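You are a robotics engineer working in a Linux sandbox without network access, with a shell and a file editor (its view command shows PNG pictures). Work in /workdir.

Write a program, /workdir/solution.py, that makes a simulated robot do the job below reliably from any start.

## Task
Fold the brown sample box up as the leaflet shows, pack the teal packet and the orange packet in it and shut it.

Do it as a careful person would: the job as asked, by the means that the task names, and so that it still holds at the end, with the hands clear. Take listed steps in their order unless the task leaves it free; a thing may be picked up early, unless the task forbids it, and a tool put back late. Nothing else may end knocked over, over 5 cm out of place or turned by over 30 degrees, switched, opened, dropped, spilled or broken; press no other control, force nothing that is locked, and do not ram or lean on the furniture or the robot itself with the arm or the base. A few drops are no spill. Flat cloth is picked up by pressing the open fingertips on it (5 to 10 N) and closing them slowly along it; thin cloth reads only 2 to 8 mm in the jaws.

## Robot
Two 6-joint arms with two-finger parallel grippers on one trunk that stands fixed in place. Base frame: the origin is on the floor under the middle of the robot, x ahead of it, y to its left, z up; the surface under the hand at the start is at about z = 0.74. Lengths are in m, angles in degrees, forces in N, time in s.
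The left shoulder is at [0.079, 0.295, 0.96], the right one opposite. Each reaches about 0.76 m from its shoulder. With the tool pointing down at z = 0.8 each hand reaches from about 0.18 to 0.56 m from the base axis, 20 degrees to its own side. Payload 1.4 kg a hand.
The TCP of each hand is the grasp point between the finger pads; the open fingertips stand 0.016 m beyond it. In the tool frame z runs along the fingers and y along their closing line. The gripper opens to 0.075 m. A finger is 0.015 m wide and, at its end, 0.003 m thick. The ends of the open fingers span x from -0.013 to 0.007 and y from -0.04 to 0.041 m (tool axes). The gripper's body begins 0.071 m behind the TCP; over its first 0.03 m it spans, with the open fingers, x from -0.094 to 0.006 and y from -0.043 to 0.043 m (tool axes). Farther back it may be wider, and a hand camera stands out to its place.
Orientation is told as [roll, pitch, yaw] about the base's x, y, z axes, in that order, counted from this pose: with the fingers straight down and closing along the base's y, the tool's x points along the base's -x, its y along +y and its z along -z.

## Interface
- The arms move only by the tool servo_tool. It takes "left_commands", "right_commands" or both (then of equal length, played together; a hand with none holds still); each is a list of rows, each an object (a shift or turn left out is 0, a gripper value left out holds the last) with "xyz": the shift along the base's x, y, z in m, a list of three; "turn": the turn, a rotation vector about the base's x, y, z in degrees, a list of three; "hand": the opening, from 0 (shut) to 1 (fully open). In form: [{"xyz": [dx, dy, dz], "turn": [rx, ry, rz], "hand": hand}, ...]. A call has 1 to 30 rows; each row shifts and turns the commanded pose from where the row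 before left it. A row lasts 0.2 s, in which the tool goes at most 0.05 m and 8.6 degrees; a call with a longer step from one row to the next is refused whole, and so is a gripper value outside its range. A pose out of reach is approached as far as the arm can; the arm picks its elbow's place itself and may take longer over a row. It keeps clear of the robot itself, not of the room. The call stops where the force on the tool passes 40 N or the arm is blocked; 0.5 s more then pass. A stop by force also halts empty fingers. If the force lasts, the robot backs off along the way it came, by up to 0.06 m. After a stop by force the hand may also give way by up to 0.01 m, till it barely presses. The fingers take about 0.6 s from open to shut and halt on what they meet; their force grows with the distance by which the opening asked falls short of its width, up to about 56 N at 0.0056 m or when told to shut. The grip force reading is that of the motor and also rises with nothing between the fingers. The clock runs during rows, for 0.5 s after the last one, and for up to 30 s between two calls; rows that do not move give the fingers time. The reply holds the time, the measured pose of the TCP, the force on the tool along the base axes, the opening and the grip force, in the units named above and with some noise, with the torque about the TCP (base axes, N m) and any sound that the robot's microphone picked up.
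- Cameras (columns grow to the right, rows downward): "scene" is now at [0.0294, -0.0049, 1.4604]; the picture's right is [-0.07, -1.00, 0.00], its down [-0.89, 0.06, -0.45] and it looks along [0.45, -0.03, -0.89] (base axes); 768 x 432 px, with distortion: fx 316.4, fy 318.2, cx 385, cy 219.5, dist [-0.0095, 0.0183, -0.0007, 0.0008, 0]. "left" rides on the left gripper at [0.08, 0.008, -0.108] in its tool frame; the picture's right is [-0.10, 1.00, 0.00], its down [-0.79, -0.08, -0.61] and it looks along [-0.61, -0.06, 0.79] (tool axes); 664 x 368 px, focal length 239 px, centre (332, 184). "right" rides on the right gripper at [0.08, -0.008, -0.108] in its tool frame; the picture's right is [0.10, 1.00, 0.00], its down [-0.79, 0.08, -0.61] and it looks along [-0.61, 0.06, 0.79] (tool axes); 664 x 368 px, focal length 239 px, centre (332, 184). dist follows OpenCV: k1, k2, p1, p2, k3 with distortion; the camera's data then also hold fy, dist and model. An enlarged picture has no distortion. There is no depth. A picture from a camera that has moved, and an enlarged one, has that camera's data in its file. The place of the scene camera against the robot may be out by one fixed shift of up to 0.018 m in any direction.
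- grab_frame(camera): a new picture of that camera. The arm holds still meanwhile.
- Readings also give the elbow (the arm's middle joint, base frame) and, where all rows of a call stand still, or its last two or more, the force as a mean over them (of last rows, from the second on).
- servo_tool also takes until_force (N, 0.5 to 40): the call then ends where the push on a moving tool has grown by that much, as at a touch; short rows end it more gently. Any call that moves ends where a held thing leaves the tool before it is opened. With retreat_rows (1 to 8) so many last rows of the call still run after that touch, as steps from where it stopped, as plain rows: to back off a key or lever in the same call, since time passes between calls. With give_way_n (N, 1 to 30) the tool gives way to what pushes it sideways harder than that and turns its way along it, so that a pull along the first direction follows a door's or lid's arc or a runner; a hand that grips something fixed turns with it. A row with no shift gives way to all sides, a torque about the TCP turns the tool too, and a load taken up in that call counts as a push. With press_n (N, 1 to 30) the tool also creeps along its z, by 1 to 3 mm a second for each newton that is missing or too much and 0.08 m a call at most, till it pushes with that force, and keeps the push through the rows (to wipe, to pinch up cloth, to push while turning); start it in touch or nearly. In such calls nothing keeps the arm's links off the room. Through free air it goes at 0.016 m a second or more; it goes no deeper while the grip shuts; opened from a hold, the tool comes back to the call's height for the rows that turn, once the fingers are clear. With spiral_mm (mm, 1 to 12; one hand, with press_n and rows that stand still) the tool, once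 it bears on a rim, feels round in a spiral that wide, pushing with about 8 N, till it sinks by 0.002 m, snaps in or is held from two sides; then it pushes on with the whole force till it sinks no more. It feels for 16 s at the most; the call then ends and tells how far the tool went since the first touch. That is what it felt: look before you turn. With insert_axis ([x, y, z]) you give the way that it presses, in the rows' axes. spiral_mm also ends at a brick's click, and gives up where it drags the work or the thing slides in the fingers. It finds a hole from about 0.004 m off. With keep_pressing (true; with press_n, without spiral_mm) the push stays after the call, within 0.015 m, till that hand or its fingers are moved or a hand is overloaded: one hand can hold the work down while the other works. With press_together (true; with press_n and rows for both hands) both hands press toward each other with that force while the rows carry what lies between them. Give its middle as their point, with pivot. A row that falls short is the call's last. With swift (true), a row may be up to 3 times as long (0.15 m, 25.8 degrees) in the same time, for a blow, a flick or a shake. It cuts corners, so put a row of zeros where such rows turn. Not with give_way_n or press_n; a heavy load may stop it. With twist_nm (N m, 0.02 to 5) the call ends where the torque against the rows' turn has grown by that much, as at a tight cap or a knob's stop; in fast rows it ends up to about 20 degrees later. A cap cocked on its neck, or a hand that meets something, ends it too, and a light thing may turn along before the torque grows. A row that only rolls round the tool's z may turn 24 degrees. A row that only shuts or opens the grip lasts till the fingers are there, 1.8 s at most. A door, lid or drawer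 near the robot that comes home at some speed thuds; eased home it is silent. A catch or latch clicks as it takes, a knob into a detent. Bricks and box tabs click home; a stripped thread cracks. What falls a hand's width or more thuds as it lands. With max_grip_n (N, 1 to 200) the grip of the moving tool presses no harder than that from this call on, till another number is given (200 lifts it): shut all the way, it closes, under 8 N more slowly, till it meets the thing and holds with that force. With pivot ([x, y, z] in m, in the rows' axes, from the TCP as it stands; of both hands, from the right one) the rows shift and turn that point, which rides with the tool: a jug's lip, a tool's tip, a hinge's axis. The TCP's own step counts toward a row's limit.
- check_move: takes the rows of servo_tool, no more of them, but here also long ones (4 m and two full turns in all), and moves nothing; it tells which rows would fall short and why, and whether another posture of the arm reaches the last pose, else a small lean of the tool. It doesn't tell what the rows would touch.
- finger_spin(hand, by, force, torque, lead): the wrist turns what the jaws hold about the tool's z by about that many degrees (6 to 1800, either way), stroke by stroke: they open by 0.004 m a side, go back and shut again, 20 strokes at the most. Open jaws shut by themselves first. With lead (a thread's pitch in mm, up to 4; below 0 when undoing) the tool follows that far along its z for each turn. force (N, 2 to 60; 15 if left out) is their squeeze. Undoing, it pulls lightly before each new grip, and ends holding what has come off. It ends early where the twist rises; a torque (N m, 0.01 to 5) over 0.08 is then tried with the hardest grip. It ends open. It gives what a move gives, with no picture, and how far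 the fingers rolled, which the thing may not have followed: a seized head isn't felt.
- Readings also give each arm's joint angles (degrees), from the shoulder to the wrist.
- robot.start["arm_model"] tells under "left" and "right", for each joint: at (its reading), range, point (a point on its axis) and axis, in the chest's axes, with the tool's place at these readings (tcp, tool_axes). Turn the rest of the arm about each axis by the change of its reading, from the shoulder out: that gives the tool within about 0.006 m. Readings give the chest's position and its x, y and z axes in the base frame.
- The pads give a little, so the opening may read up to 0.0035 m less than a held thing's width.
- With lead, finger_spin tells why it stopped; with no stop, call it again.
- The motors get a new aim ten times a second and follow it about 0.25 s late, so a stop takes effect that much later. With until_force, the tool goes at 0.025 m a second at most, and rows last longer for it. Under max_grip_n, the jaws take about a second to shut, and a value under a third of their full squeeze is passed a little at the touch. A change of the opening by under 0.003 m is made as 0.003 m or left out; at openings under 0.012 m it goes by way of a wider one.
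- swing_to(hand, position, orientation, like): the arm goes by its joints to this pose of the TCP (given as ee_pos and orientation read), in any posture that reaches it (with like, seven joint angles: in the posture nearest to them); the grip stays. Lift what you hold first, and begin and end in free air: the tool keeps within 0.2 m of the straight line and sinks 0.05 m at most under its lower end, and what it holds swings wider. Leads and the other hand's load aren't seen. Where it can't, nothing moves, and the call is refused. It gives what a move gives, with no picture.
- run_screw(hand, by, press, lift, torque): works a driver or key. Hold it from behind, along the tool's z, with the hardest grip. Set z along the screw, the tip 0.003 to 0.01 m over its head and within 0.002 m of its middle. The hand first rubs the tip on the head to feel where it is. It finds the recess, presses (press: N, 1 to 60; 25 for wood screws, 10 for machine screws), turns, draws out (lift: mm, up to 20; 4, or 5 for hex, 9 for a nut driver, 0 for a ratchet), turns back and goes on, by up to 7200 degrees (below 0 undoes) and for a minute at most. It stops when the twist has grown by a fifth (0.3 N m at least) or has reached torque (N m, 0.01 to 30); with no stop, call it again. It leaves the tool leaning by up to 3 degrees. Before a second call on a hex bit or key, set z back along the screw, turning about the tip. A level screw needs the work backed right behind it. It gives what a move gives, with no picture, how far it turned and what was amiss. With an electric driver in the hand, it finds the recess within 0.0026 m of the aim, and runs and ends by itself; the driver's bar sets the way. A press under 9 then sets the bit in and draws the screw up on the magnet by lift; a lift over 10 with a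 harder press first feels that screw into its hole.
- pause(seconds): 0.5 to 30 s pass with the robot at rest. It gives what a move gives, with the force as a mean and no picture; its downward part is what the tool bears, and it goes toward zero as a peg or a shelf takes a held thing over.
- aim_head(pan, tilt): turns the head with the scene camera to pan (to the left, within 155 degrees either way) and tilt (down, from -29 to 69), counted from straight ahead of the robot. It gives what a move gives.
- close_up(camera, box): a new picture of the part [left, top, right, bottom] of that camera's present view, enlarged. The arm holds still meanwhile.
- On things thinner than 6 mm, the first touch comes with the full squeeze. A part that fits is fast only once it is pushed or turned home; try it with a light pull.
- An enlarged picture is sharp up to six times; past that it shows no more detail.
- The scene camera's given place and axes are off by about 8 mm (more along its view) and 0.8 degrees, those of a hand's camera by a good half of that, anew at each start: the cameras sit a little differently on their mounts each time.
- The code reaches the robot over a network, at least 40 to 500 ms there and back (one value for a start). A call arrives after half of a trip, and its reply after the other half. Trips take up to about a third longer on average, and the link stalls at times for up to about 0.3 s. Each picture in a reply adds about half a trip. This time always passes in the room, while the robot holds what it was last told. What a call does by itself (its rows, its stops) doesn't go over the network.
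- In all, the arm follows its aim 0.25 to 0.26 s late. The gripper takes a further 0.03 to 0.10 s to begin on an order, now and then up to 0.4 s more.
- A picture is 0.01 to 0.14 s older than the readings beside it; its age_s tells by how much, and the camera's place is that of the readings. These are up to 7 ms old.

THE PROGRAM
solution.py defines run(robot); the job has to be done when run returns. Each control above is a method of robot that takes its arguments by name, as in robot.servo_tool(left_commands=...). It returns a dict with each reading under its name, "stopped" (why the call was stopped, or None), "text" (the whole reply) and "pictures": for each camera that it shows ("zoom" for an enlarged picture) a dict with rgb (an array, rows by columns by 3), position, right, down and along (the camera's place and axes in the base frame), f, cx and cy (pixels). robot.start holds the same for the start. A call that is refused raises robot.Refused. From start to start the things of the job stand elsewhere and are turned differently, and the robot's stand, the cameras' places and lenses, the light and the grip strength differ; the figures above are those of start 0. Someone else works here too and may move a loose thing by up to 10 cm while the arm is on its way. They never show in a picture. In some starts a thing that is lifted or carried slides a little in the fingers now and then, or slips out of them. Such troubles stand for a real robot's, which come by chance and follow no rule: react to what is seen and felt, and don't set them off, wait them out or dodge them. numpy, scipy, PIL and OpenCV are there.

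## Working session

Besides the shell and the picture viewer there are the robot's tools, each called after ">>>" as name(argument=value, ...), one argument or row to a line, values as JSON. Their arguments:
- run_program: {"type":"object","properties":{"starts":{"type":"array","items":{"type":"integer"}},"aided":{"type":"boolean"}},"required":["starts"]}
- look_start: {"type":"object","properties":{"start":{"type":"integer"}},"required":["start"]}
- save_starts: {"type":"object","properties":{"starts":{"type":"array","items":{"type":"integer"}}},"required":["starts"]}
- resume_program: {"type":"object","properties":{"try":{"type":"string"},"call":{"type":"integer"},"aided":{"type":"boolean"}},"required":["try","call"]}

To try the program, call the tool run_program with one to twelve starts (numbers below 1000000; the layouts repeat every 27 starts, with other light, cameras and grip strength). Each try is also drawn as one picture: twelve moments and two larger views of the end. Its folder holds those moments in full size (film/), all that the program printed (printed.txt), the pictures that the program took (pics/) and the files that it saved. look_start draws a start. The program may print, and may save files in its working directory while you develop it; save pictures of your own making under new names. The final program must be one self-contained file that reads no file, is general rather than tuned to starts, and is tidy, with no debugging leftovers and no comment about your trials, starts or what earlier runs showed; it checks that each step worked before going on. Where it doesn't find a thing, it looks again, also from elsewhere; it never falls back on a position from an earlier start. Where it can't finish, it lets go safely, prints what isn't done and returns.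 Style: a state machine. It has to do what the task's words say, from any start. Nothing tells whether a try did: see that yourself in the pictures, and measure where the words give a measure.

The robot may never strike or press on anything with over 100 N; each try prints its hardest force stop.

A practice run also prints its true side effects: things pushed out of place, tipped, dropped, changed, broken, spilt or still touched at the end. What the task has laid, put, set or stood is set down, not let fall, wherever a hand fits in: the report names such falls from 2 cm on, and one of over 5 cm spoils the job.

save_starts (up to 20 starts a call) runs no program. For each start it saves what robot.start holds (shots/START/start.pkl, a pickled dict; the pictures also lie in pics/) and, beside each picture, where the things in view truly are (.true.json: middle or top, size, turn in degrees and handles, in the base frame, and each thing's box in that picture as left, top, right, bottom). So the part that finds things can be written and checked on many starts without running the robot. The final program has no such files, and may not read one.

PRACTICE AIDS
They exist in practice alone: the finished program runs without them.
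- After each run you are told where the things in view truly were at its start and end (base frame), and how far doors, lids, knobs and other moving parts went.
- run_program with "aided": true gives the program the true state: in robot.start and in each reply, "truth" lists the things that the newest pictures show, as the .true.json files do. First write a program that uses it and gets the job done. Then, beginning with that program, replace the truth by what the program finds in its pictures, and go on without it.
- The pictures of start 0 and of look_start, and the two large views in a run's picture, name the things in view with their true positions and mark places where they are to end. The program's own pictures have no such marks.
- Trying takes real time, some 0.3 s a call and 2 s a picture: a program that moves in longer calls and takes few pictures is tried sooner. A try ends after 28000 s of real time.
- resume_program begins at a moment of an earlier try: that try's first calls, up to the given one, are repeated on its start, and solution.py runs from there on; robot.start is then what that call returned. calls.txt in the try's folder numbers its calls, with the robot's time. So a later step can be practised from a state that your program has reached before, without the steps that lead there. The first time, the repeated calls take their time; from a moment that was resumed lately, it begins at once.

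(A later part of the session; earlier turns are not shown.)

```bash
cd /workdir && cat src/h_work.py
```

```text
# ---------------------------------------------------------------- skills

CAMERA_IN_TOOL = np.array([0.08, 0.0, -0.108])
SIGHT_IN_TOOL = unit([-0.3, 0.0, 0.95])
PARKED = np.array([45.0, 10.0, 95.0, 74.0, 0.0, 5.0])
LEAN_ON = 8 * MM
PRESS_ON = 14 * MM
BEAR_DOWN = 26 * MM
GENTLY = 0.12
SLIP = 1.1
RECOGNISED = 0.27
TABLE_TOP = [[x, y, TABLE] for x in (0.22, 0.75) for y in (-0.15, 0.42)]
LID_PARTS = carried_by("back")
SPRUNG_OPEN, SHUT = {"back": 46, "lid": 39, "flap": 56}, {"back": 88, "lid": 88, "flap": 90}
SQUARE_FIRST = [0, -15, 15, -30, 30, -45, 45]
KEPT_SHARE = [0, 15, 60], [0.5, 0.565, 0.6]


class Bench:
    """What is known of the table and the things on it, and the skills that work with them."""

    def __init__(self, robot):
        self.rig = Rig(robot)
        self.left, self.right = self.rig.arms
        self.rng = np.random.default_rng(0)
        self.carton = None
        self.corner = (0.0, -1.0)
        self.things = np.zeros((0, 3))
        self.packets = {}
        self.packed = {}
        self.held = {}
        self.load = None
        self.unsure = {}
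        self.overview = None

    @property
    def locked(self):
        """Whether both tabs of the front wall have been heard to click home."""
        return self.rig.clicks >= 2

    def surroundings(self, arm=None, but=None):
        """All but the carton and the packet named; the other arm counts if this one is given."""
        clouds = [pose(PACKET_DOTS) for colour, pose in self.packets.items() if colour != but]
        found = Obstacles(self.corner, self.things).plus(*clouds)
        other = self.rig.other(arm)
        return found.beside(other, [other.joints], other.width) if arm else found

    def obstacles(self, arm):
        return self.surroundings(arm).plus(self.carton.dots())

    def travel(self, arm, goal, opening=None, obstacles=None):
        """Go through free air to a pose or to joints."""
        arm.drifted(np.zeros(6))
        joints = arm.joints_for(goal) if isinstance(goal, Pose) else goal
        if spare(joints) < 0:
            raise Trouble(f"the {arm.name} arm cannot reach there")
        opening = arm.opening if opening is None else opening
        path = route(arm, joints, obstacles or self.obstacles(arm), max(opening, arm.opening))
        self.rig.drive({arm: path}, openings={arm: opening})

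    def park(self, arm):
        self.travel(arm, PARKED * [arm.side, 1, 1, 1, 1, arm.side], WIDE)

    def lookouts(self, arm, target, obstacles, gap, count, far=0.27):
        """Joints from which the hand's camera has the target in plain sight."""
        found = []
        for _ in range(200 * count):
            R = axes(turn(toward(self.rng.uniform(0, 360)), self.rng.uniform(0, 60)) @ -UP,
                     toward(self.rng.uniform(0, 360)))
            joints = arm.joints_for(Pose(target - R @ (SIGHT_IN_TOOL * self.rng.uniform(0.18, far) + CAMERA_IN_TOOL), R))
            if spare(joints) > 6 and (R @ SIGHT_IN_TOOL)[2] < -0.55 and obstacles.gap(arm, joints, WIDE) > gap:
                found.append(joints)
                if len(found) == count:
                    break
        return found

    def stand_by(self, arm):
        """Take the hand to its own side of the carton, where its camera looks at it."""
        middle = self.carton.at(0, 0, 25)
        options = self.lookouts(arm, middle, self.obstacles(arm), 0.03, 60, far=0.33)

        def cost(joints):
            beside = (arm.side * (hand_skin(arm.pose_of(joints), WIDE) - middle)[:, 1]).min()
            return 3000 * max(0.0, 0.12 - beside) + np.abs(joints - arm.wanted).max()

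        if options:
            self.travel(arm, min(options, key=cost), WIDE)
        else:
            self.park(arm)

    def close_view(self, points):
        """An enlarged picture of these points from the scene camera."""
        pixels = self.overview.project(points)[0]
        middle, size = (pixels.max(0) + pixels.min(0)) / 2, self.overview.size
        half = min(max(((np.ptp(pixels, axis=0) + 30) / size).max(), 0.2), 1.0) * size / 2
        middle = np.clip(middle, half, size - half)
        return self.rig.view("scene", [*(middle - half), *(middle + half)])

    def look(self, **doubt):
        """Measure the carton anew, and with it how far the hands are off and where nearby packets lie."""
        views = [self.close_view(self.carton.corners())] + [self.rig.view(arm.name) for arm in self.rig.arms]
        fit = self.measure(views, doubt)
        if fit.match < RECOGNISED:
            raise Trouble("the carton does not look as it should")
        self.carton, self.unsure = fit.carton, {}
        for arm, drift in zip(self.rig.arms, fit.drifts[1:]):
            arm.drifted(drift)
        self.packets = {colour: find_packet(views[0], colour) or pose for colour, pose in self.packets.items()}

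    def measure(self, views, doubt):
        """The best fit of the carton, which may have tipped onto its back wall or off it unless it is held."""
        if any(self.held.values()) and self.carton.tilt > 5:
            return measured(self.carton, views, {"shift": 0.012, "turn": 5, **doubt})
        creeping = {name: 1.2 for name in (("back", "lid") if self.locked else SIDES) if self.carton.angles[name] > 20}
        guesses = [self.carton] if self.held else self.postures()
        return max((measured(guess, views, {**creeping, **doubt} if guess.tilt < 5 else {**doubt, "back": 0})
                    for guess in guesses), key=lambda fit: fit.evidence)

    def postures(self):
        """The ways in which the carton can rest by itself."""
        if self.carton.angles["back"] > 70:
            return [self.carton.laid().bent(angles) for angles in (SHUT if self.carton.gape > 16 else {}, SPRUNG_OPEN)]
        return [self.carton.resting(tipped) for tipped in {False, self.carton.angles["back"] > 20}]

    def confirm(self, **doubt):
        """A last look from close by; returns the small motion by which the carton lies off where it was thought."""
        expected = self.carton
        self.look(**doubt)
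        distance, angle = self.carton.pose.apart(expected.pose)
        if distance > 0.025 or angle > 12:
            raise Trouble("the carton has moved")
        return self.carton.laid().pose @ expected.laid().pose.inverse()

    def search(self, near):
        """Views in which to seek a thing that was last known there: from the head, then from the hands."""
        for arm in self.rig.arms:
            self.park(arm)
        yield self.close_view([near + 0.17 * toward(way) for way in range(0, 360, 90)])
        yield self.close_view(TABLE_TOP)
        for spot in [near, self.carton.at(0, 0), *(self.carton.at(*170 * toward(way)) for way in range(0, 360, 60))]:
            for arm in self.rig.arms:
                for joints in self.lookouts(arm, spot, self.obstacles(arm), 0.03, 1, far=0.35):
                    self.travel(arm, joints)
                    yield self.rig.view(arm.name)
                    self.park(arm)

    def make_way(self, arm, postures):
        """Take the other hand, if it is idle, out of the way of these postures."""
        other = self.rig.other(arm)
        swept = Obstacles(self.corner).beside(arm, postures, AJAR)
        if other not in self.held and swept.gap(other, other.joints, other.width) < 0.05:
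            self.park(other)

    def take(self, pinch, plan):
        """Close the fingers on the panel, after a last look; returns the plan fitted to where the carton lies."""
        arm = pinch.arm
        self.make_way(arm, pinch.sweep(self.carton, plan))
        self.travel(arm, pinch.entry(self.carton, plan[0]).back(RUN_UP), AJAR)
        motion = self.confirm(**{pinch.name: 3})
        plan = [carton.moved(motion) for carton in plan]
        pose = pinch.entry(self.carton, plan[0])
        self.rig.follow(arm, [pose.back(RUN_UP)])
        self.rig.settle(arm, 2 * MM)
        self.rig.follow(arm, [pose])
        self.rig.settle(arm)
        self.held[arm] = pinch
        if not self.rig.hold(arm, 200, PINCHED, 2 * MM):
            raise Trouble(f"the {arm.name} fingers did not close on the {pinch.name}")
        self.carton = plan[0]
        return plan

    def grasp(self, options, plan):
        """Take the pinch, out of these, that best leads the carton through the plan."""
        rated = best_pinch(options, plan, self.surroundings(), self.carton)
        return self.take(feasible(rated, f"pinch the {options[0].name}"), plan)

    def lead(self, arm, *cartons, press=LEAN_ON, pace=0.6):
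        """Bring the carton by the pinched panel through these states, leaning on the table."""
        states = through([self.carton, *cartons], 8)
        poses = [self.held[arm].on(carton) + -press * UP for carton in states]
        try:
            self.rig.follow(arm, poses, pace)
        except Trouble:
            self.carton = states[np.argmin([np.dot(pose.apart(arm.pose), [500, 1]) for pose in poses])]
            raise
        self.carton = states[-1]

    def let_go(self, *arms, opening=AJAR):
        for arm in arms:
            if arm in self.held:
                if self.held.pop(arm):
                    self.rig.grip(arm, opening)
                self.withdraw(arm, -arm.goal.R[:, 2] * RUN_UP)

    def withdraw(self, arm, shift):
        """Move the tool that way from where it is, bending aside where the arm does not reach."""
        here = Pose(arm.pose.p, arm.goal.R)
        ends = [Pose(here.p + shift + aside * 0.4 * np.linalg.norm(shift) * way, turn(way, aside * angle) @ here.R)
                for aside in (0, 0.5, 1) for angle in (0, 15) for way in BALL if way @ shift > -MM]
        end, _ = easiest(ends, lambda pose, _: spare(arm.joints_for(pose)), 3.0)
        self.rig.follow(arm, [end or here])

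    def overbend(self, arm, plan, most, dwell, press=LEAN_ON):
        """Hold the pinched panel well past its place, as far as there is room, so that it springs back to there."""
        pinch, last = self.held[arm], plan[-1]
        for angle in np.arange(last.angles[pinch.name], most + 1, 2):
            if best_pinch([pinch], [plan[-1], last.bent({pinch.name: angle})], self.surroundings(arm))[1] < 0.05:
                break
            last = last.bent({pinch.name: angle})
        self.unsure = {pinch.name: 40}
        self.lead(arm, *plan[1:], last, press=press)
        if dwell:
            self.rig.wait(dwell)
        rest = last.angles[pinch.name] * np.interp(dwell, *KEPT_SHARE)
        self.lead(arm, last.bent({pinch.name: rest + 11}), press=press)
        self.lead(arm, self.carton.laid(), press=0)
        self.let_go(arm)
        self.carton = self.carton.bent({pinch.name: rest})
        self.stand_by(arm)
        self.look(**{pinch.name: 8})

    def wall_pinches(self, arm, name):
        """Pinches on a side wall that keep above the packets, and above the table where the wall leans far out."""
        out = 29 if self.packed or self.carton.angles[name] < 45 else 23
        return pinches(arm, name, [out], [0, -25, 25], SQUARE_FIRST)

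    def carry(self, goal, suits=lambda carton: False):
        """Bring the carton by a side wall to that place, or to one that suits, with as many grips as it takes."""
        walls = [self.wall_pinches(arm, name) for arm in (self.right, self.left) for name in SIDES
                 if self.carton.angles[name] > 30]
        for _ in range(6):
            ways = [(options, between(self.carton, Carton(goal.pose, self.carton.angles), share))
                    for share in (1.0, 0.7, 0.4, 0.2) for options in walls]
            way, score = easiest(ways, lambda way, _: best_pinch(*way, self.surroundings(), self.carton, 0.6)[1], 0.6)
            if score < FEASIBLE:
                spots = [(x, y, 19.5 if self.packed else 1.5) for x in (0, -30, 30) for y in (0, -25, 25)]
                self.drag(self.rig.arms, spots, capped((goal.pose.p - self.carton.pose.p) * [1, 1, 0], 0.07))
            else:
                arm = way[0][0].arm
                self.lead(arm, *self.grasp(*way)[1:], press=2 * MM)
                self.let_go(arm)
                self.look()
            distance, angle = self.carton.pose.apart(goal.pose)
            if distance < 0.025 and angle < 8 or suits(self.carton):
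                return
        raise Trouble("the carton could not be brought into place")

    def best_place(self, rate, yaws):
        """The nearest place on the table where the carton is rated well even if it lies a little askew."""
        rest = cKDTree(self.surroundings().points)

        def rating(place, floor):
            score = (place.dots().mean(0)[:2] - self.corner - 0.02).min() / 0.02
            if score > floor:
                swept = np.vstack([carton.dots()[::3] for carton in between(self.carton, place, size=15)[1:]])
                score = min(score, rest.query(swept, distance_upper_bound=0.05)[0].min() / 0.02)
            for askew in (-3, 3):
                if score > max(floor, 0.0):
                    score = min(score, rate(place.moved(Pose.about(place.pose.p, UP, askew))))
            return score

        yaws = [yaw for yaw in yaws if abs(yaw + 140 - wrap(self.carton.yaw + 140)) < 172]
        stations = itertools.product((0.38, 0.42, 0.46), self.corner[1] + steps(0.08, 0.28, 0.041), yaws)
        places = sorted((Carton.lying(*place, self.carton.angles) for place in stations),
                        key=lambda place: np.dot(place.pose.apart(self.carton.pose), [500, 1]))
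        return easiest(places, rating, 0.8)

    def arrange(self, rate, yaws=range(-210, -59, 15)):
        """Bring the carton to where the next step is rated well enough; tells whether it lies so now."""
        for wanted in (0.65, 0.4, FEASIBLE):
            here = rate(self.carton)
            if here >= wanted:
                return True
            place, score = self.best_place(rate, yaws)
            if score > max(here + 0.1, FEASIBLE):
                self.carry(place, lambda carton: rate(carton) >= wanted)
        return rate(self.carton) >= FEASIBLE

    def prepare(self, ways, **where):
        """Arrange the carton for one of the ways, each some pinches and what gives their plan, and take hold.

        Returns the arm and the plan.
        """
        def best(carton):
            return easiest(ways, lambda way, _: best_pinch(way[0], way[1](carton), self.surroundings(), carton, 0.9)[1], 0.9)

        self.arrange(lambda carton: best(carton)[1], **where)
        options, plan_for = feasible(best(self.carton), f"pinch the {ways[0][0][0].name}")
        return options[0].arm, self.grasp(options, plan_for(self.carton))

    def team_up(self, team, **where):
        """Arrange the carton for the two strokes that team picks on it, and return them."""
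        self.arrange(lambda carton: team(carton)[1], **where)
        return feasible(team(self.carton), "bring both hands to the carton")

    def begin(self, stroke, frame):
        """Bring the hand to the start of a stroke."""
        self.make_way(stroke.arm, stroke.sweep(frame))
        self.travel(stroke.arm, *stroke.on(frame)[0])
        self.held[stroke.arm] = None

    def pin(self, stroke, frame, press=PRESS_ON):
        """From the start of a pin's stroke, press on the thing."""
        arm, (pose, _) = stroke.arm, stroke.on(frame)[0]
        self.rig.follow(arm, [pose])
        self.rig.settle(arm, 2 * MM)
        self.rig.follow(arm, [pose + -(HOVER * MM + press) * UP], GENTLY)

    def slide(self, arms, frame, spots, shift, around, own=NOTHING, press=PRESS_ON):
        """Push a thing, with its own points, along the table under the fingertips of an arm, which is returned."""
        ends = [(frame + way, around.plus(own + way)) for way in (0 * shift, shift)]
        rated = easiest(pins(arms, spots, (0, 15, 28, 42, 55)), lambda pin, floor: min(pin.rate(*end, floor) for end in ends))
        stroke = feasible(rated, "slide a thing that has to be moved")
        self.begin(stroke, frame)
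        self.pin(stroke, frame, press)
        self.rig.follow(stroke.arm, [stroke.arm.goal + SLIP * shift], 0.3)
        self.let_go(stroke.arm)
        return stroke.arm

    def drag(self, arms, spots, shift):
        """Slide the carton under fingertips on one of these spots (mm) of its base."""
        before = self.carton
        arm = self.slide(arms, before.pose, spots, shift, self.surroundings(), before.dots())
        self.carton = before.moved(Pose(0.85 * shift))
        self.stand_by(arm)
        self.look()
```

```bash
cd /workdir && sed -n 290,311p src/i_job.py; for s in 49 34; do echo == $s; grep -n -E "shut|press_home| S " runs/083_start$s/log.txt | head -45 | cut -c1-260; done
```

```text
        self.pin(hold, self.carton.pose, BEAR_DOWN)
        keys = push.on(self.carton.pose)
        self.rig.follow(arm, [keys[0][0]])
        self.rig.settle(arm)
        self.unsure = {"front": 30, "inner": 30}
        for opening, stage in itertools.groupby(keys, key=lambda key: key[1]):
            self.rig.grip(arm, opening, max_grip_n=15)
            self.rig.insist(arm, [pose for pose, _ in stage], np.eye(3) if opening > 0.04 else [UP], 0.045, 5 * MM)
        self.held[arm] = Pinch(arm, "front", 0, 0, 0, 1)
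        self.pinch_walls(arm, keys[-1][0])
        self.carton = self.carton.bent(FOLDED_FRONT)
        self.let_go(hold.arm)
        if not self.locked:
            self.press_tabs(arm)
        self.let_go(arm)
        self.look()
        return self.decide

    def pinch_walls(self, arm, pose):
        """Squeeze the inner wall against the front wall, easing upward if its tabs catch on the base."""
        for rise in (0, 7, 14):
            self.rig.follow(arm, [pose + rise * MM * UP])
== 49
193:=== 869 t=1832 real=2683 shut (422,-100) yaw -166.0 b=43 l=34 fl=52 w+=99 w-=103
195: [876] S [0 0 0] 0 tilt 0 [43, 34, 52, 99, 103] r[ -3 167  66][-3 -1  2] l[  3 -91  46][ 3 -1  0]
196: [881] S [0 1 0] 0 tilt 0 [43, 34, 52, 99, 103] r[  1 141  45][1 1 1] l[ -2 -66  39][-2  1  3]
197: [882] S [0 1 0] 0 tilt 0 [58, 37, 52, 99, 103] r[  0 112  52][0 1 2] l[ -2 -66  39][-2  1  3]
198: [883] S [0 1 0] 0 tilt 0 [74, 44, 52, 99, 103] r[-1 85 56][-1  3  2] l[ -2 -66  39][-2  1  3]
199: [885] S [0 2 0] 0 tilt 0 [90, 52, 52, 99, 103] r[ 1 55 51][1 2 2] l[ -2 -65  39][-2  2  3]
200: [886] S [0 2 0] 0 tilt 0 [90, 58, 52, 99, 103] r[-1 47 57][-1  1  1] l[ -2 -65  39][-2  2  3]
201: [887] S [ 0 -9  0] -1 tilt 0 [90, 55, 52, 99, 103] r[-2 38 62][-2 -1  1] l[   0 -101   46][ 0 -1  0]
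202: [889] S [  0 -10   0] -1 tilt 0 [90, 55, 52, 99, 103] r[-1 38 62][-1 -1  1] l[ -1 -95  83][-1  0  2]
204: [893] S [ -1 -18   0] -1 tilt 0 [90, 55, 52, 99, 103] r[ 1 39 63][1 0 2] l[  2 -95  79][ 2  0 -2]
206: [897] S [ -1 -18   0] -1 tilt 0 [90, 55, 66, 99, 103] r[-1 48 62][1 0 1] l[ -1 -69  59][ -1 -10  -3]
207: [898] S [ -1 -18   0] -1 tilt 0 [90, 55, 77, 99, 103] r[-1 48 62][1 0 1] l[  1 -58  53][  1 -16 -10]
208: [899] S [ -1 -18   0] -1 tilt 0 [89, 55, 79, 99, 103] r[-1 49 63][1 1 2] l[  3 -57  53][  3 -26 -15]
209: [900] S [ -1 -18   0] -1 tilt 0 [88, 55, 87, 99, 103] r[-1 50 64][1 2 3] l[  3 -52  52][  3 -28 -19]
211: [901] S [ -4 -23   0] 0 tilt 0 [90, 57, 94, 99, 103] r[-4 41 63][-4  6  9] l[  3 -55  49][  3 -19 -12]
221: [910] S [ -7 -27   0] 2 tilt 0 [91, 60, 88, 99, 103] r[-8 33 61][-8  0 12] l[  3 -57  49][  3 -16 -11]
231: [919] S [  0 -50   0] 3 tilt 0 [87, 92, -27, 99, 102] r[-1  8 35][ -1 -24 -11] l[   9 -110   49][  9 -15 -17]
241: [928] S [ 10 -21   0] 4 tilt 0 [77, 59, -6, 99, 102] r[-5 53 90][-5  1 -1] l[   5 -105   71][ 5 -5 -4]
243:=== 932 t=1919 real=2809 shut (407,-83) yaw -161.9 b=76 l=59 fl=-6 w+=99 w-=102
245:TROUBLE [932] shut: there is no way to slide a thing that has to be moved ['team_up', 'arrange', 'carry', 'carry', 'drag', 'slide', 'feasible']
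248:shut: there is no way to slide a thing that has to be moved
251:=== 942 t=1954 real=2859 shut (407,-83) yaw -161.9 b=52 l=53 fl=-6 w+=99 w-=102
253: [948] S [0 0 0] 0 tilt 0 [52, 53, -6, 99, 102] r[  0 149  69][ 0  0 -2] l[  1 -91  48][ 1 -1  2]
254: [953] S [0 1 0] 0 tilt 0 [51, 53, -6, 99, 102] r[  1 120  49][ 1 -1 -2] l[ -2 -68  36][-2 -1  0]
255: [954] S [0 1 0] 0 tilt 0 [54, 53, -6, 99, 102] r[ -1 107  51][-1  1  1] l[ -2 -67  36][-2  0  0]
256: [955] S [0 1 0] 0 tilt 0 [72, 58, -6, 99, 102] r[-2 81 53][-2  3  2] l[ -2 -67  36][-2  0  0]
257: [957] S [1 1 0] -1 tilt 0 [85, 67, -6, 99, 102] r[ 0 52 49][ 0 -1  0] l[ -2 -67  36][-2  0  0]
258: [958] S [1 1 0] -1 tilt 0 [86, 71, -6, 99, 102] r[ 2 44 54][ 2 -2 -2] l[ -2 -67  36][-2  0  0]
259: [961] S [ 1 -2  0] -1 tilt 0 [85, 71, -5, 99, 102] r[ 1 39 60][ 1  0 -1] l[   0 -100   45][ 0  0 -1]
260: [963] S [ 1 -2  0] -1 tilt 0 [85, 71, -5, 99, 102] r[ 1 38 60][ 1 -1 -1] l[ -1 -94  78][-1  0 -2]
262: [967] S [ 0 -3  0] -1 tilt 0 [84, 70, -4, 99, 102] r[ 1 39 59][ 1  0 -2] l[ -2 -92  81][-2  2  1]
264: [971] S [1 0 0] 1 tilt 0 [84, 70, 28, 99, 102] r[-3 42 63][ 0  3 -2] l[  1 -77  53][  1 -18  -9]
265: [972] S [1 3 0] 2 tilt 0 [84, 71, 37, 99, 102] r[-5 45 63][-2  6 -2] l[  2 -68  46][  2 -26 -17]
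266: [973] S [-1  6  0] 3 tilt 0 [84, 71, 37, 99, 102] r[-7 48 63][-4  9 -2] l[  3 -65  46][  3 -34 -22]
267: [974] S [-1  8  0] 3 tilt 0 [84, 71, 36, 99, 102] r[-8 49 63][-5 10 -2] l[  3 -64  47][  3 -40 -24]
269: [975] S [-3 10  0] 4 tilt 0 [85, 74, 30, 99, 102] r[-10  49  59][-10  14   5] l[  2 -65  41][  2 -29 -20]
278: [983] S [ 11 -23   0] 5 tilt 0 [90, 69, 69, 99, 102] r[ 7 12 55][  7 -21   6] l[ 16 -83  18][ 16 -42 -42]
279: [988] S [ 16 -15   0] 0 tilt 0 [90, 89, -26, 99, 102] r[20 20 39][ 20 -12  -7] l[   2 -100   60][ 2 -5 -6]
280: [993] S [  9 -10   0] 1 tilt 0 [78, 59, -6, 99, 102] r[ 4 58 80][  4   6 -11] l[   0 -100   75][0 0 0]
282:=== 999 t=2045 real=2991 shut (392,-71) yaw -160.9 b=73 l=58 fl=-6 w+=99 w-=102
284: [1006] S [0 0 0] 0 tilt 0 [52, 53, -6, 99, 102] r[  5 109  65][ 5  2 -7] l[  1 -89  45][ 1  1 -1]
285: [1012] S [0 0 0] 0 tilt 0 [59, 57, -6, 99, 102] r[ 0 81 52][0 2 0] l[ -2 -69  38][-2 -2  2]
286: [1013] S [0 0 0] 0 tilt 0 [52, 53, -6, 99, 102] r[ -1 103  47][-1  4 -1] l[ -2 -69  38][-2 -2  2]
287: [1015] S [ 0 -2  0] 0 tilt 0 [65, 60, -6, 99, 102] r[-1 73 49][-1  1  2] l[ -2 -68  38][-2 -1  2]
288: [1016] S [ 0 -2  0] 0 tilt 0 [77, 59, -6, 99, 102] r[-1 55 51][-1  2  2] l[ -2 -68  37][-2 -1  1]
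== 34
218:=== 935 t=1787 real=2644 shut (376,-83) yaw -163.2 b=34 l=38 fl=53 w+=99 w-=103
220: [942] S [0 0 0] 0 tilt 0 [34, 38, 53, 99, 103] r[ -3 177  57][-3 -1  1] l[  1 -95  44][ 1 -5 -2]
221: [947] S [0 0 0] 0 tilt 0 [34, 38, 53, 99, 103] r[  0 151  37][0 1 1] l[  1 -69  34][ 1 -2 -2]
222: [948] S [ 0 -2  0] 0 tilt 0 [52, 40, 53, 99, 103] r[ -2 110  51][-2  1  1] l[  1 -69  34][ 1 -2 -2]
223: [949] S [ 0 -2  0] 0 tilt 0 [69, 49, 53, 99, 103] r[-3 82 55][-3  2  2] l[  1 -69  34][ 1 -2 -2]
224: [951] S [ 1 -2  0] -1 tilt 0 [88, 54, 53, 99, 103] r[ 0 53 50][0 0 1] l[  1 -69  34][ 1 -2 -2]
225: [952] S [ 2 -2  0] -2 tilt 0 [90, 57, 53, 99, 103] r[ 0 46 55][ 0  0 -1] l[  1 -69  34][ 1 -2 -2]
226: [953] S [  4 -16   0] -3 tilt 0 [87, 56, 53, 99, 103] r[ 3 37 61][ 3 -2  0] l[   2 -100   42][ 2  0 -4]
227: [956] S [  1 -20   0] -3 tilt 0 [84, 56, 53, 99, 103] r[ 1 39 63][1 0 2] l[ -1 -95  80][-1 -1  1]
229: [960] S [ -8 -39   0] -3 tilt 0 [85, 56, 53, 99, 103] r[-3 40 61][-3  1  0] l[  3 -95  78][ 3 -1 -1]
231: [966] S [ -7 -40   0] -3 tilt 0 [85, 56, 64, 99, 103] r[-3 57 62][-1  0  0] l[  3 -66  60][ 3 -7 -2]
232: [967] S [ -7 -40   0] -3 tilt 0 [85, 56, 74, 99, 103] r[-3 57 62][-1  0  0] l[  5 -55  54][  5 -13  -9]
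233: [968] S [ -7 -40   0] -3 tilt 0 [85, 56, 75, 99, 103] r[-3 57 62][-1  0  0] l[  6 -55  53][  6 -24 -15]
234: [969] S [ -7 -40   0] -3 tilt 0 [85, 54, 81, 99, 103] r[-3 57 63][-1  0  1] l[  6 -52  53][  6 -28 -18]
236: [970] S [-10 -54   0] 3 tilt 0 [90, 52, 99, 99, 103] r[-8 39 63][-8  4  9] l[ 10 -61  46][ 10 -25 -15]
246: [979] S [ -9 -58   0] 3 tilt 0 [90, 61, 102, 99, 103] r[-5 31 55][-5 -2  6] l[ 10 -59  40][ 10 -18 -20]
256: [988] S [-10 -87   0] 2 tilt 0 [84, 69, 66, 99, 103] r[-5  9 55][ -5 -23   9] l[  11 -104   52][ 11  -9 -14]
266: [997] S [ 28 -49   0] -10 tilt 0 [76, 58, -2, 99, 102] r[45 67 69][ 45  15 -22] l[   1 -100   71][ 1  0 -4]
268:=== 1004 t=1879 real=2792 shut (350,-7) yaw -169.5 b=59 l=57 fl=-2 w+=99 w-=102
270: [1011] S [0 0 0] 0 tilt 0 [52, 53, -2, 99, 102] r[ -5 141  77][-5  0  5] l[  0 -91  42][ 0 -1 -4]
271: [1018] S [0 0 0] 0 tilt 0 [52, 53, -2, 99, 102] r[ -2 116  53][-2  3  1] l[  2 -69  33][ 2 -2 -3]
272: [1020] S [0 0 0] 0 tilt 0 [53, 53, -2, 99, 102] r[  0 103  50][0 2 1] l[  2 -69  34][ 2 -2 -2]
273: [1021] S [ 0 -2  0] 0 tilt 0 [70, 58, -2, 99, 102] r[-1 76 50][-1  2  2] l[  2 -69  34][ 2 -2 -2]
274: [1022] S [ 0 -2  0] 0 tilt 0 [83, 62, -2, 99, 102] r[ 0 55 50][0 2 1] l[  2 -69  34][ 2 -2 -2]
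275: [1023] S [ 0 -2  0] 0 tilt 0 [84, 67, -2, 99, 102] r[ 1 48 54][ 1  2 -2] l[  2 -69  34][ 2 -2 -2]
276: [1024] S [ 1 -9  0] 0 tilt 0 [84, 66, -2, 99, 102] r[ 2 40 60][ 2  1 -1] l[ -1 -99  44][-1  1 -2]
277: [1026] S [ 1 -9  0] 0 tilt 0 [83, 66, -2, 99, 102] r[ 2 39 61][2 0 0] l[ -1 -95  78][-1 -1  0]
279: [1030] S [  0 -14   0] 1 tilt 0 [83, 65, -2, 99, 102] r[ 3 40 60][ 3  1 -1] l[  0 -92  79][0 2 1]
281: [1035] S [ 2 -8  0] 3 tilt 0 [84, 67, 0, 99, 102] r[-1 44 66][ 0 -1  1] l[  5 -69  62][  5 -10   0]
282: [1036] S [ 2 -7  0] 3 tilt 0 [84, 68, 4, 99, 102] r[-1 45 66][0 0 1] l[  7 -60  60][  7 -18  -3]
283: [1037] S [ 0 -3  0] 3 tilt 1 [84, 68, -2, 99, 102] r[-2 49 65][-1  4  0] l[  6 -55  62][  6 -24  -6]
284: [1038] S [ 0 -3  4] 3 tilt 5 [85, 73, -22, 99, 102] r[-2 51 64][-1  6 -1] l[  6 -45  67][  6 -21  -4]
286: [1039] S [ 0 -1  0] 3 tilt 0 [89, 70, -50, 99, 102] r[-2 45 58][-2 10  4] l[  3 -42  60][ 3 -6 -1]
287: [1043] S [  3 -20   0] 2 tilt 0 [90, 75, -60, 99, 102] r[ 1 25 51][ 1 -8  2] l[  5 -48  55][ 5 -7 -5]
288: [1046] S [  3 -20   0] 2 tilt 0 [88, 92, -31, 99, 102] r[ 0 28 39][ 0 -4 -7] l[ -2 -95  65][-2  0 -1]
289: [1050] S [  3 -19   0] 2 tilt 0 [79, 59, -10, 99, 102] r[ 5 53 84][ 5  1 -7] l[   0 -101   73][ 0 -1 -2]
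291:=== 1054 t=1956 real=2907 shut (343,11) yaw -167.3 b=76 l=58 fl=-10 w+=99 w-=102
293: [1060] S [0 0 0] 0 tilt 0 [52, 54, -10, 99, 102] r[  1 104  68][ 1  1 -1] l[  0 -91  43][ 0 -1 -3]
294: [1065] S [0 0 0] 0 tilt 0 [59, 63, -10, 99, 102] r[-1 74 48][-1 -1 -1] l[  4 -68  31][ 4 -1 -5]
295: [1066] S [0 0 0] 0 tilt 0 [53, 54, -10, 99, 102] r[-1 98 43][-1  2 -4] l[  4 -67  31][ 4  0 -5]
296: [1068] S [ 0 -2  0] 0 tilt 0 [66, 59, -10, 99, 102] r[-3 72 45][-3  2  1] l[  4 -67  31][ 4  0 -5]
297: [1070] S [ 0 -1  0] 0 tilt 0 [79, 59, -10, 99, 102] r[-2 51 50][-2 -2  1] l[  4 -67  31][ 4  0 -5]
298: [1071] S [ 1 -1  0] 0 tilt 0 [82, 61, -10, 99, 102] r[ 0 44 55][ 0 -2 -1] l[  4 -67  31][ 4  0 -5]
299: [1072] S [ 2 -8  0] -1 tilt 0 [81, 61, -10, 99, 102] r[ 2 36 61][ 2 -3  0] l[   1 -101   43][ 1 -1 -3]
300: [1075] S [ 2 -8  0] -1 tilt 0 [81, 61, -26, 99, 102] r[ 0 39 62][0 0 1] l[  2 -84  60][ 2 -6 -1]
```

```bash
cd /workdir && cat dev/x.py; cat dev/harness.py | head -150
```

```text
F0=[None]
def tr(rig,r,*a,**k):
    job=JOB[0]
    if STATE[0]=='shut' and rig.robot.truth and len(job.held)==2:
        c=true_carton(rig.robot,job.carton)
        if F0[0] is None: F0[0]=c.pose
        f=lambda p:(job.carton.pose.inverse()(p([0,0,TIP]))/MM).round().astype(int)
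        say('S',(F0[0].inverse()(c.pose.p)/MM).round().astype(int),round(wrap(c.yaw-heading(F0[0].R[:,0]))),'tilt',round(c.tilt),[round(c.angles[n]) for n in ('back','lid','flap','wing+','wing-')],*[f'{arm.name[0]}{f(arm.pose)}{f(arm.pose)-f(arm.goal)}' for arm in job.held])
    if STATE[0]=='lock_front' and rig.robot.truth and job.unsure.get('inner') and len(a)>1 and a[1]==0.3:
        arm=list(a[0])[0];c=true_carton(rig.robot,job.carton);f=lambda p:(job.carton.pose.inverse()(p([0,0,TIP]))/MM).round().astype(int)
        if F0[0] is None: F0[0]=c.pose
        say('L',(F0[0].inverse()(c.pose.p)/MM)[:2].round().astype(int),arm.name[0],f(arm.pose),f(arm.goal),[round(c.angles[n]) for n in ('side+','front ear+','front','top','inner')],np.round(np.array(rig.robot.last[arm.name+'_contact_force'])@c.pose.R).astype(int),round(c.tilt))
after(Rig,'drive',tr)
STATE=[None]
_step=Job.step
def step_(s,state): STATE[0]=state.__name__;F0[0]=None;return _step(s,state)
Job.step=step_
after(Rig,'bear_down',lambda s,r,arm,f:say('bear',f,s.robot.last[arm.name+'_contact_force'],(JOB[0].carton.pose.inverse()(arm.pose([0,0,TIP]))/MM).round(),T()))


# ======================= dev harness
import pickle, sys, types, base64, zlib, traceback, io, time
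Arm.drift=np.zeros(6);Arm.mishaps=[]
_print=print;LOGF=[None]
def print(*a,loud=False,**k):
    if LOGF[0]: _print(*a,file=LOGF[0],flush=True)
    if loud or not LOGF[0]: _print(*a,**k)
np.set_printoptions(precision=3, suppress=True, linewidth=220)
TN={'side+':'right side','side-':'left side','front ear+':'right front ear','front ear-':'left front ear','back ear+':'right back ear','back ear-':'left back ear','front':'front wall','top':'wall top','inner':'inner wall','back':'back wall','lid':'lid','flap':'lid flap','wing+':'right lid wing','wing-':'left lid wing'}
SHORT={n:''.join(w[0] for w in n.rstrip('+-').split())+(n[-1] if n[-1] in '+-' else '') for n in HINGES};SHORT['flap']='fl'
_m=types.ModuleType('sol');sys.modules['sol']=_m
for _k,_v in list(globals().items()):
    if isinstance(_v,type) and _v.__module__==Pose.__module__ and _k!='Pose': _v.__module__='sol';setattr(_m,_k,_v)
Pose.__module__='sol';_m.Pose=Pose
def _getstate(v): return {k:x for k,x in v.__dict__.items() if k not in('tint','card','layers')}
def _setstate(v,d):
    v.__dict__.update(d)
    pic={'rgb':v.rgb,'right':v.R[:,0],'down':v.R[:,1],'along':v.R[:,2],'position':v.position,'f':v.f[0],'fy':v.f[1],'cx':v.middle[0]+.5,'cy':v.middle[1]+.5}
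    w=View(pic,v.grey);v.tint,v.card,v.layers=w.tint,w.card,w.layers
View.__getstate__=_getstate;View.__setstate__=_setstate
class Spy:
    def __init__(s,robot,n=0,truth=None):
        s.robot,s.n,s.truth,s.start,s.Refused=robot,n,truth or {},robot.start,robot.Refused;s.fresh=set();s.last=robot.start;s.see(robot.start)
    def see(s,r):
        if 'truth' in r: s.fresh=set()
        for o in r.get('truth',[]): k=o['name'].replace('brown sample box ','');s.truth[k]=o;s.fresh.add(k)
    def __getattr__(s,name):
        def f(**a):
            r=getattr(s.robot,name)(**a);s.n+=1;s.see(r)
            if 'left_ee_pos' in r: s.last=r
            extra=[l for l in r['text'].split('\n') if any(w in l.lower() for w in('sound','click','thud','reach','short','stop','heard')) and 'stops so far' not in l]
            if r['stopped'] or extra: print('   !!',s.n,name,[e.replace('hand out of reach, approached as far as the arm can','OOR')[:150 if 'reach' in e else 70] for e in extra] or r['stopped'])
            return r
        return f
def true_carton(spy,guess):
    T=spy.truth
    if 'brown sample box' not in T: return guess
    ang={n:T[t]['now'] if t in T else guess.angles[n] for n,t in TN.items()}
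    b=T['brown sample box'];A=[np.zeros(3)];B=[np.array(b['centre'])];a=[];bb=[]
    for n in('side+','side-','front','back'):
        if TN[n] in spy.fresh:
            o=T[TN[n]];A.append(PANELS[n].pivot);B.append(np.array(o['pivot']));a.append(PANELS[n].axis*.08);bb.append(np.array(o['axis'])*.08)
    if len(A)<3: return Carton.lying(*b['centre'][:2],b['yaw'],ang)
    A,B=np.array(A),np.array(B)
    R=Rotation.align_vectors(np.vstack([B-B.mean(0),bb]),np.vstack([A-A.mean(0),a]))[0].as_matrix()
    p=B.mean(0)-R@A.mean(0)
    if b['tilt']<.7 and p[2]<.7425: return Carton.lying(*p[:2],heading(R[:,0]),ang)
    return Carton(Pose(p,R),ang)
def tell(c): return f"({c.pose.p[0]*1e3:.0f},{c.pose.p[1]*1e3:.0f}) yaw {c.yaw:.1f} "+(f'tilt {c.tilt:.0f} ' if c.tilt>.5 else '')+' '.join(f'{SHORT[n]}={a:.0f}' for n,a in c.angles.items() if abs(a)>1.5 and not(c.angles['inner']>93 and n[0] in 'sfti' and n!='flap' or c.angles['back']>25 and 'ear' in n))
JOB=[None]
def T(): return tell(true_carton(JOB[0].rig.robot,JOB[0].carton)) if JOB[0].rig.robot.truth and JOB[0].carton else ''
def say(*a): print(f' [{JOB[0].rig.robot.n}]',*a)
def after(cls,name,f):
    old=getattr(cls,name)
    def new(self,*a,**k):
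        r=old(self,*a,**k);f(self,r,*a,**k);return r
    new.__name__=name;setattr(cls,name,new)
_take=Bench.take
def take(s,r,*a,**k): say('pinch',r.arm.name,r.name,r.choice);return _take(s,r,*a,**k)
Bench.take=take
_carry=Bench.carry
def carry(s,goal,*a): say('carry to',goal.pose.p[:2],round(goal.yaw));_carry(s,goal,*a)
Bench.carry=carry
after(Rig,'wait',lambda s,r,t:t>1 and say('held',t,T()))
after(Rig,'squeeze',lambda s,r,arm,o,f:say('squeezed',o,arm.width,s.robot.last[arm.name+'_grip_force'],[round(true_carton(s.robot,JOB[0].carton).angles[n],1) for n in('front','top','inner')]))
after(Rig,'insist',lambda s,r,arm,p,*a,**k:say('insist',((arm.pose.p-p[-1].p)@JOB[0].carton.pose.R/MM).round(),'lead',round(np.linalg.norm(arm.goal.p-p[-1].p)/MM),T()))
def _cal_done(c):
    v=c.state*c.DOUBT
    print('  cal',len(c.sightings),'L',v[:6].round(1),(v[6:9]*1e3).round(1),'R',v[12:18].round(1),(v[18:21]*1e3).round(1),'head',(v[24:27]*1e3).round(1),'miss',np.linalg.norm(c.misfit(c.state)[33:].reshape(-1,6),axis=1).round(1))
CAL=[None]
after(Job,'calibrate',lambda s,r:(_cal_done(CAL[0]),say('blank',tell(s.carton),'| T',T()),pickle.dump((CAL[0].sightings,CAL[0].state,true_carton(s.rig.robot,s.carton)),open('cal.pkl','wb'))))
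def hands(job):
    for a in job.rig.arms:
        print('    ',a.name[0],'err',((a.pose.p-a.goal.p)*1e3).round(1),np.degrees(twist_of(a.pose.R@a.goal.R.T)).round(1),'w',a.width,'F',job.rig.robot.last[a.name+'_contact_force'])
def diff(c,t,names=()):
    d=(c.pose.p-t.pose.p)*1e3
    return f'{d[0]:.1f} {d[1]:.1f} {wrap(c.yaw-t.yaw):.1f}'+(f' TILT {c.tilt:.0f}/{t.tilt:.0f}' if abs(c.tilt-t.tilt)>2 else '')+''.join(f' {SHORT[n]}={c.angles[n]:.0f}/{t.angles[n]:.0f}' for n in HINGES if n in names or abs(c.angles[n]-t.angles[n])>3.5)
_measure=Job.measure
def measure(job,views,doubt):
    spy=job.rig.robot;t=true_carton(spy,job.carton);e=job.carton
    pickle.dump((views,e,(doubt,),{'locked':job.locked,'held':[bool(h) for h in job.held.values()]},t,set(spy.fresh)),open(f'obs_{spy.n:04d}.pkl','wb'))
    fit=_measure(job,views,doubt);d=fit.carton.pose.apart(e.pose)
    tips=' '.join(v.arm.name[0]+str(((v.arm.chain(v.joints+v.arm.errors+q)[3].p-v.arm.chain(v.joints+v.arm.errors)[3].p)*1e3).round().astype(int)).replace(' ',',') for v,q in zip(views[1:],fit.drifts[1:]) if np.abs(q).max()>.05)
    if spy.truth: print(f' [{spy.n}] look m={fit.match:.2f}/{fit.count:.0f} moved {d[0]*1e3:.0f},{d[1]:.0f} err',diff(fit.carton,t,[n for n in doubt if doubt[n]>3]),tips)
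    else: print(f' [{spy.n}] look m={fit.match:.2f}/{fit.count:.0f} moved {d[0]*1e3:.0f},{d[1]:.0f}',tell(fit.carton),tips)
    return fit
Job.measure=measure
_cal=Calibration.__init__
def cal_init(s,rig,carton):
    _cal(s,rig,carton);CAL[0]=s
Calibration.__init__=cal_init
TRUE0=[None]
def save(job,label):
    spy=job.rig.robot;job.rig.robot=None;ov=job.overview
    if ov is not None:
        job.overview=types.SimpleNamespace(**{k:getattr(ov,k) for k in('camera','position','R','f','middle','size')})
    pickle.dump((job,label,spy.n,spy.truth),open(f'ck_{spy.n:04d}_{label}.pkl','wb'));job.rig.robot=spy;job.overview=ov
    print(f"=== {spy.n} t={spy.last['time_s']:.0f} real={time.time()-T0:.0f} {label}",T())
def load(robot):
    job,label,n,truth=pickle.loads(zlib.decompress(base64.b64decode(min(RESUME,key=lambda r:abs(r[0]-robot.start['time_s']))[1])));job.rig.robot=Spy(robot,n,truth)
    ov=View.__new__(View);ov.__dict__.update(job.overview.__dict__);job.overview=ov
    fresh=Job(robot)
    if 'laid' not in job.__dict__: job.laid=set(job.packed)
    for a in job.rig.arms: a.mishaps=list(a.mishaps)
    for k,v in fresh.__dict__.items(): job.__dict__.setdefault(k,v)
    for k,v in fresh.rig.__dict__.items(): job.rig.__dict__.setdefault(k,v)
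    return job,label
T0=time.time()
def run(robot):
    LOGF[0]=open('log.txt','w')
    if RESUME and robot.start['time_s']>0: job,label=load(robot);state=getattr(job,GOTO or label)
    else: job=Job(Spy(robot));state=job.survey
    JOB[0]=job;trail=[];troubles=0
    try:
        while state:
            name=state.__name__
            def spied():
                try: return state()
                except (Trouble,ValueError) as e:
                    print(f'TROUBLE [{job.rig.robot.n}] {name}:',str(e)[:150],[f.name for f in traceback.extract_tb(sys.exc_info()[2])][2:],loud=True);hands(job);raise
            spied.__name__=name
            state=job.step(spied)
            if name!='decide': trail.append(name)
            if state!=job.decide: save(job,state.__name__ if state else 'end')
            troubles+=state==job.recover
            if state and state.__name__==STOP or troubles>MAXT: break
    except Exception:
        e=sys.exc_info();print('CRASH',repr(e[1])[:200],[f'{f.name}:{f.lineno}' for f in traceback.extract_tb(e[2])][1:],loud=True);hands(job)
    t=job.rig.robot.truth
    if t and job.carton and all(c+' packet' in t for c in COLOURS): print('TRUE',[t[TN[n]]['now'] for n in('front','top','inner','back','lid','flap')],[(job.carton.pose.inverse()(t[c+' packet']['centre'])/MM).round().tolist() for c in COLOURS],loud=True)
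    print('END',job.rig.robot.n,f'real={time.time()-T0:.0f}',' '.join(f'{k}x{n}' if n>1 else k for k,n in[(k,len(list(g))) for k,g in itertools.groupby(trail)]),'|',job.carton and (tell(job.carton),'gape',round(job.carton.gape,1)),loud=True)
_settle=Rig.settle
def settle(rig,arm,within=1.0*MM):
    HIST.clear();_settle(rig,arm,within);d,a=arm.pose.apart(arm.goal)
    if d>within+2.5*MM or len(HIST)>5:
        print(f'   ?? settle {arm.name} left {d*1e3:.1f}mm {a:.1f}deg',(arm.joints-arm.wanted).round(1),'elbow',arm.wanted[2].round())
        for h in HIST: print('      hist',*h)
HIST=[]
_ll=Arm.learn_lag
def learn_lag(arm):
    HIST.append((round(arm.pose.apart(arm.goal)[0]*1e3,1),'err',(arm.joints-arm.wanted).round(1)[1:4],'lag',(arm.solve(arm.aim,True)-arm.joints).round(1)[1:4],'way',arm.way.round(1)[1:4]));_ll(arm)
Arm.learn_lag=learn_lag
Rig.settle=settle

def local(job,c): 
    t=job.rig.robot.truth
    if not t: return ''
    o=t[c+' packet'];k=true_carton(job.rig.robot,job.carton)
```

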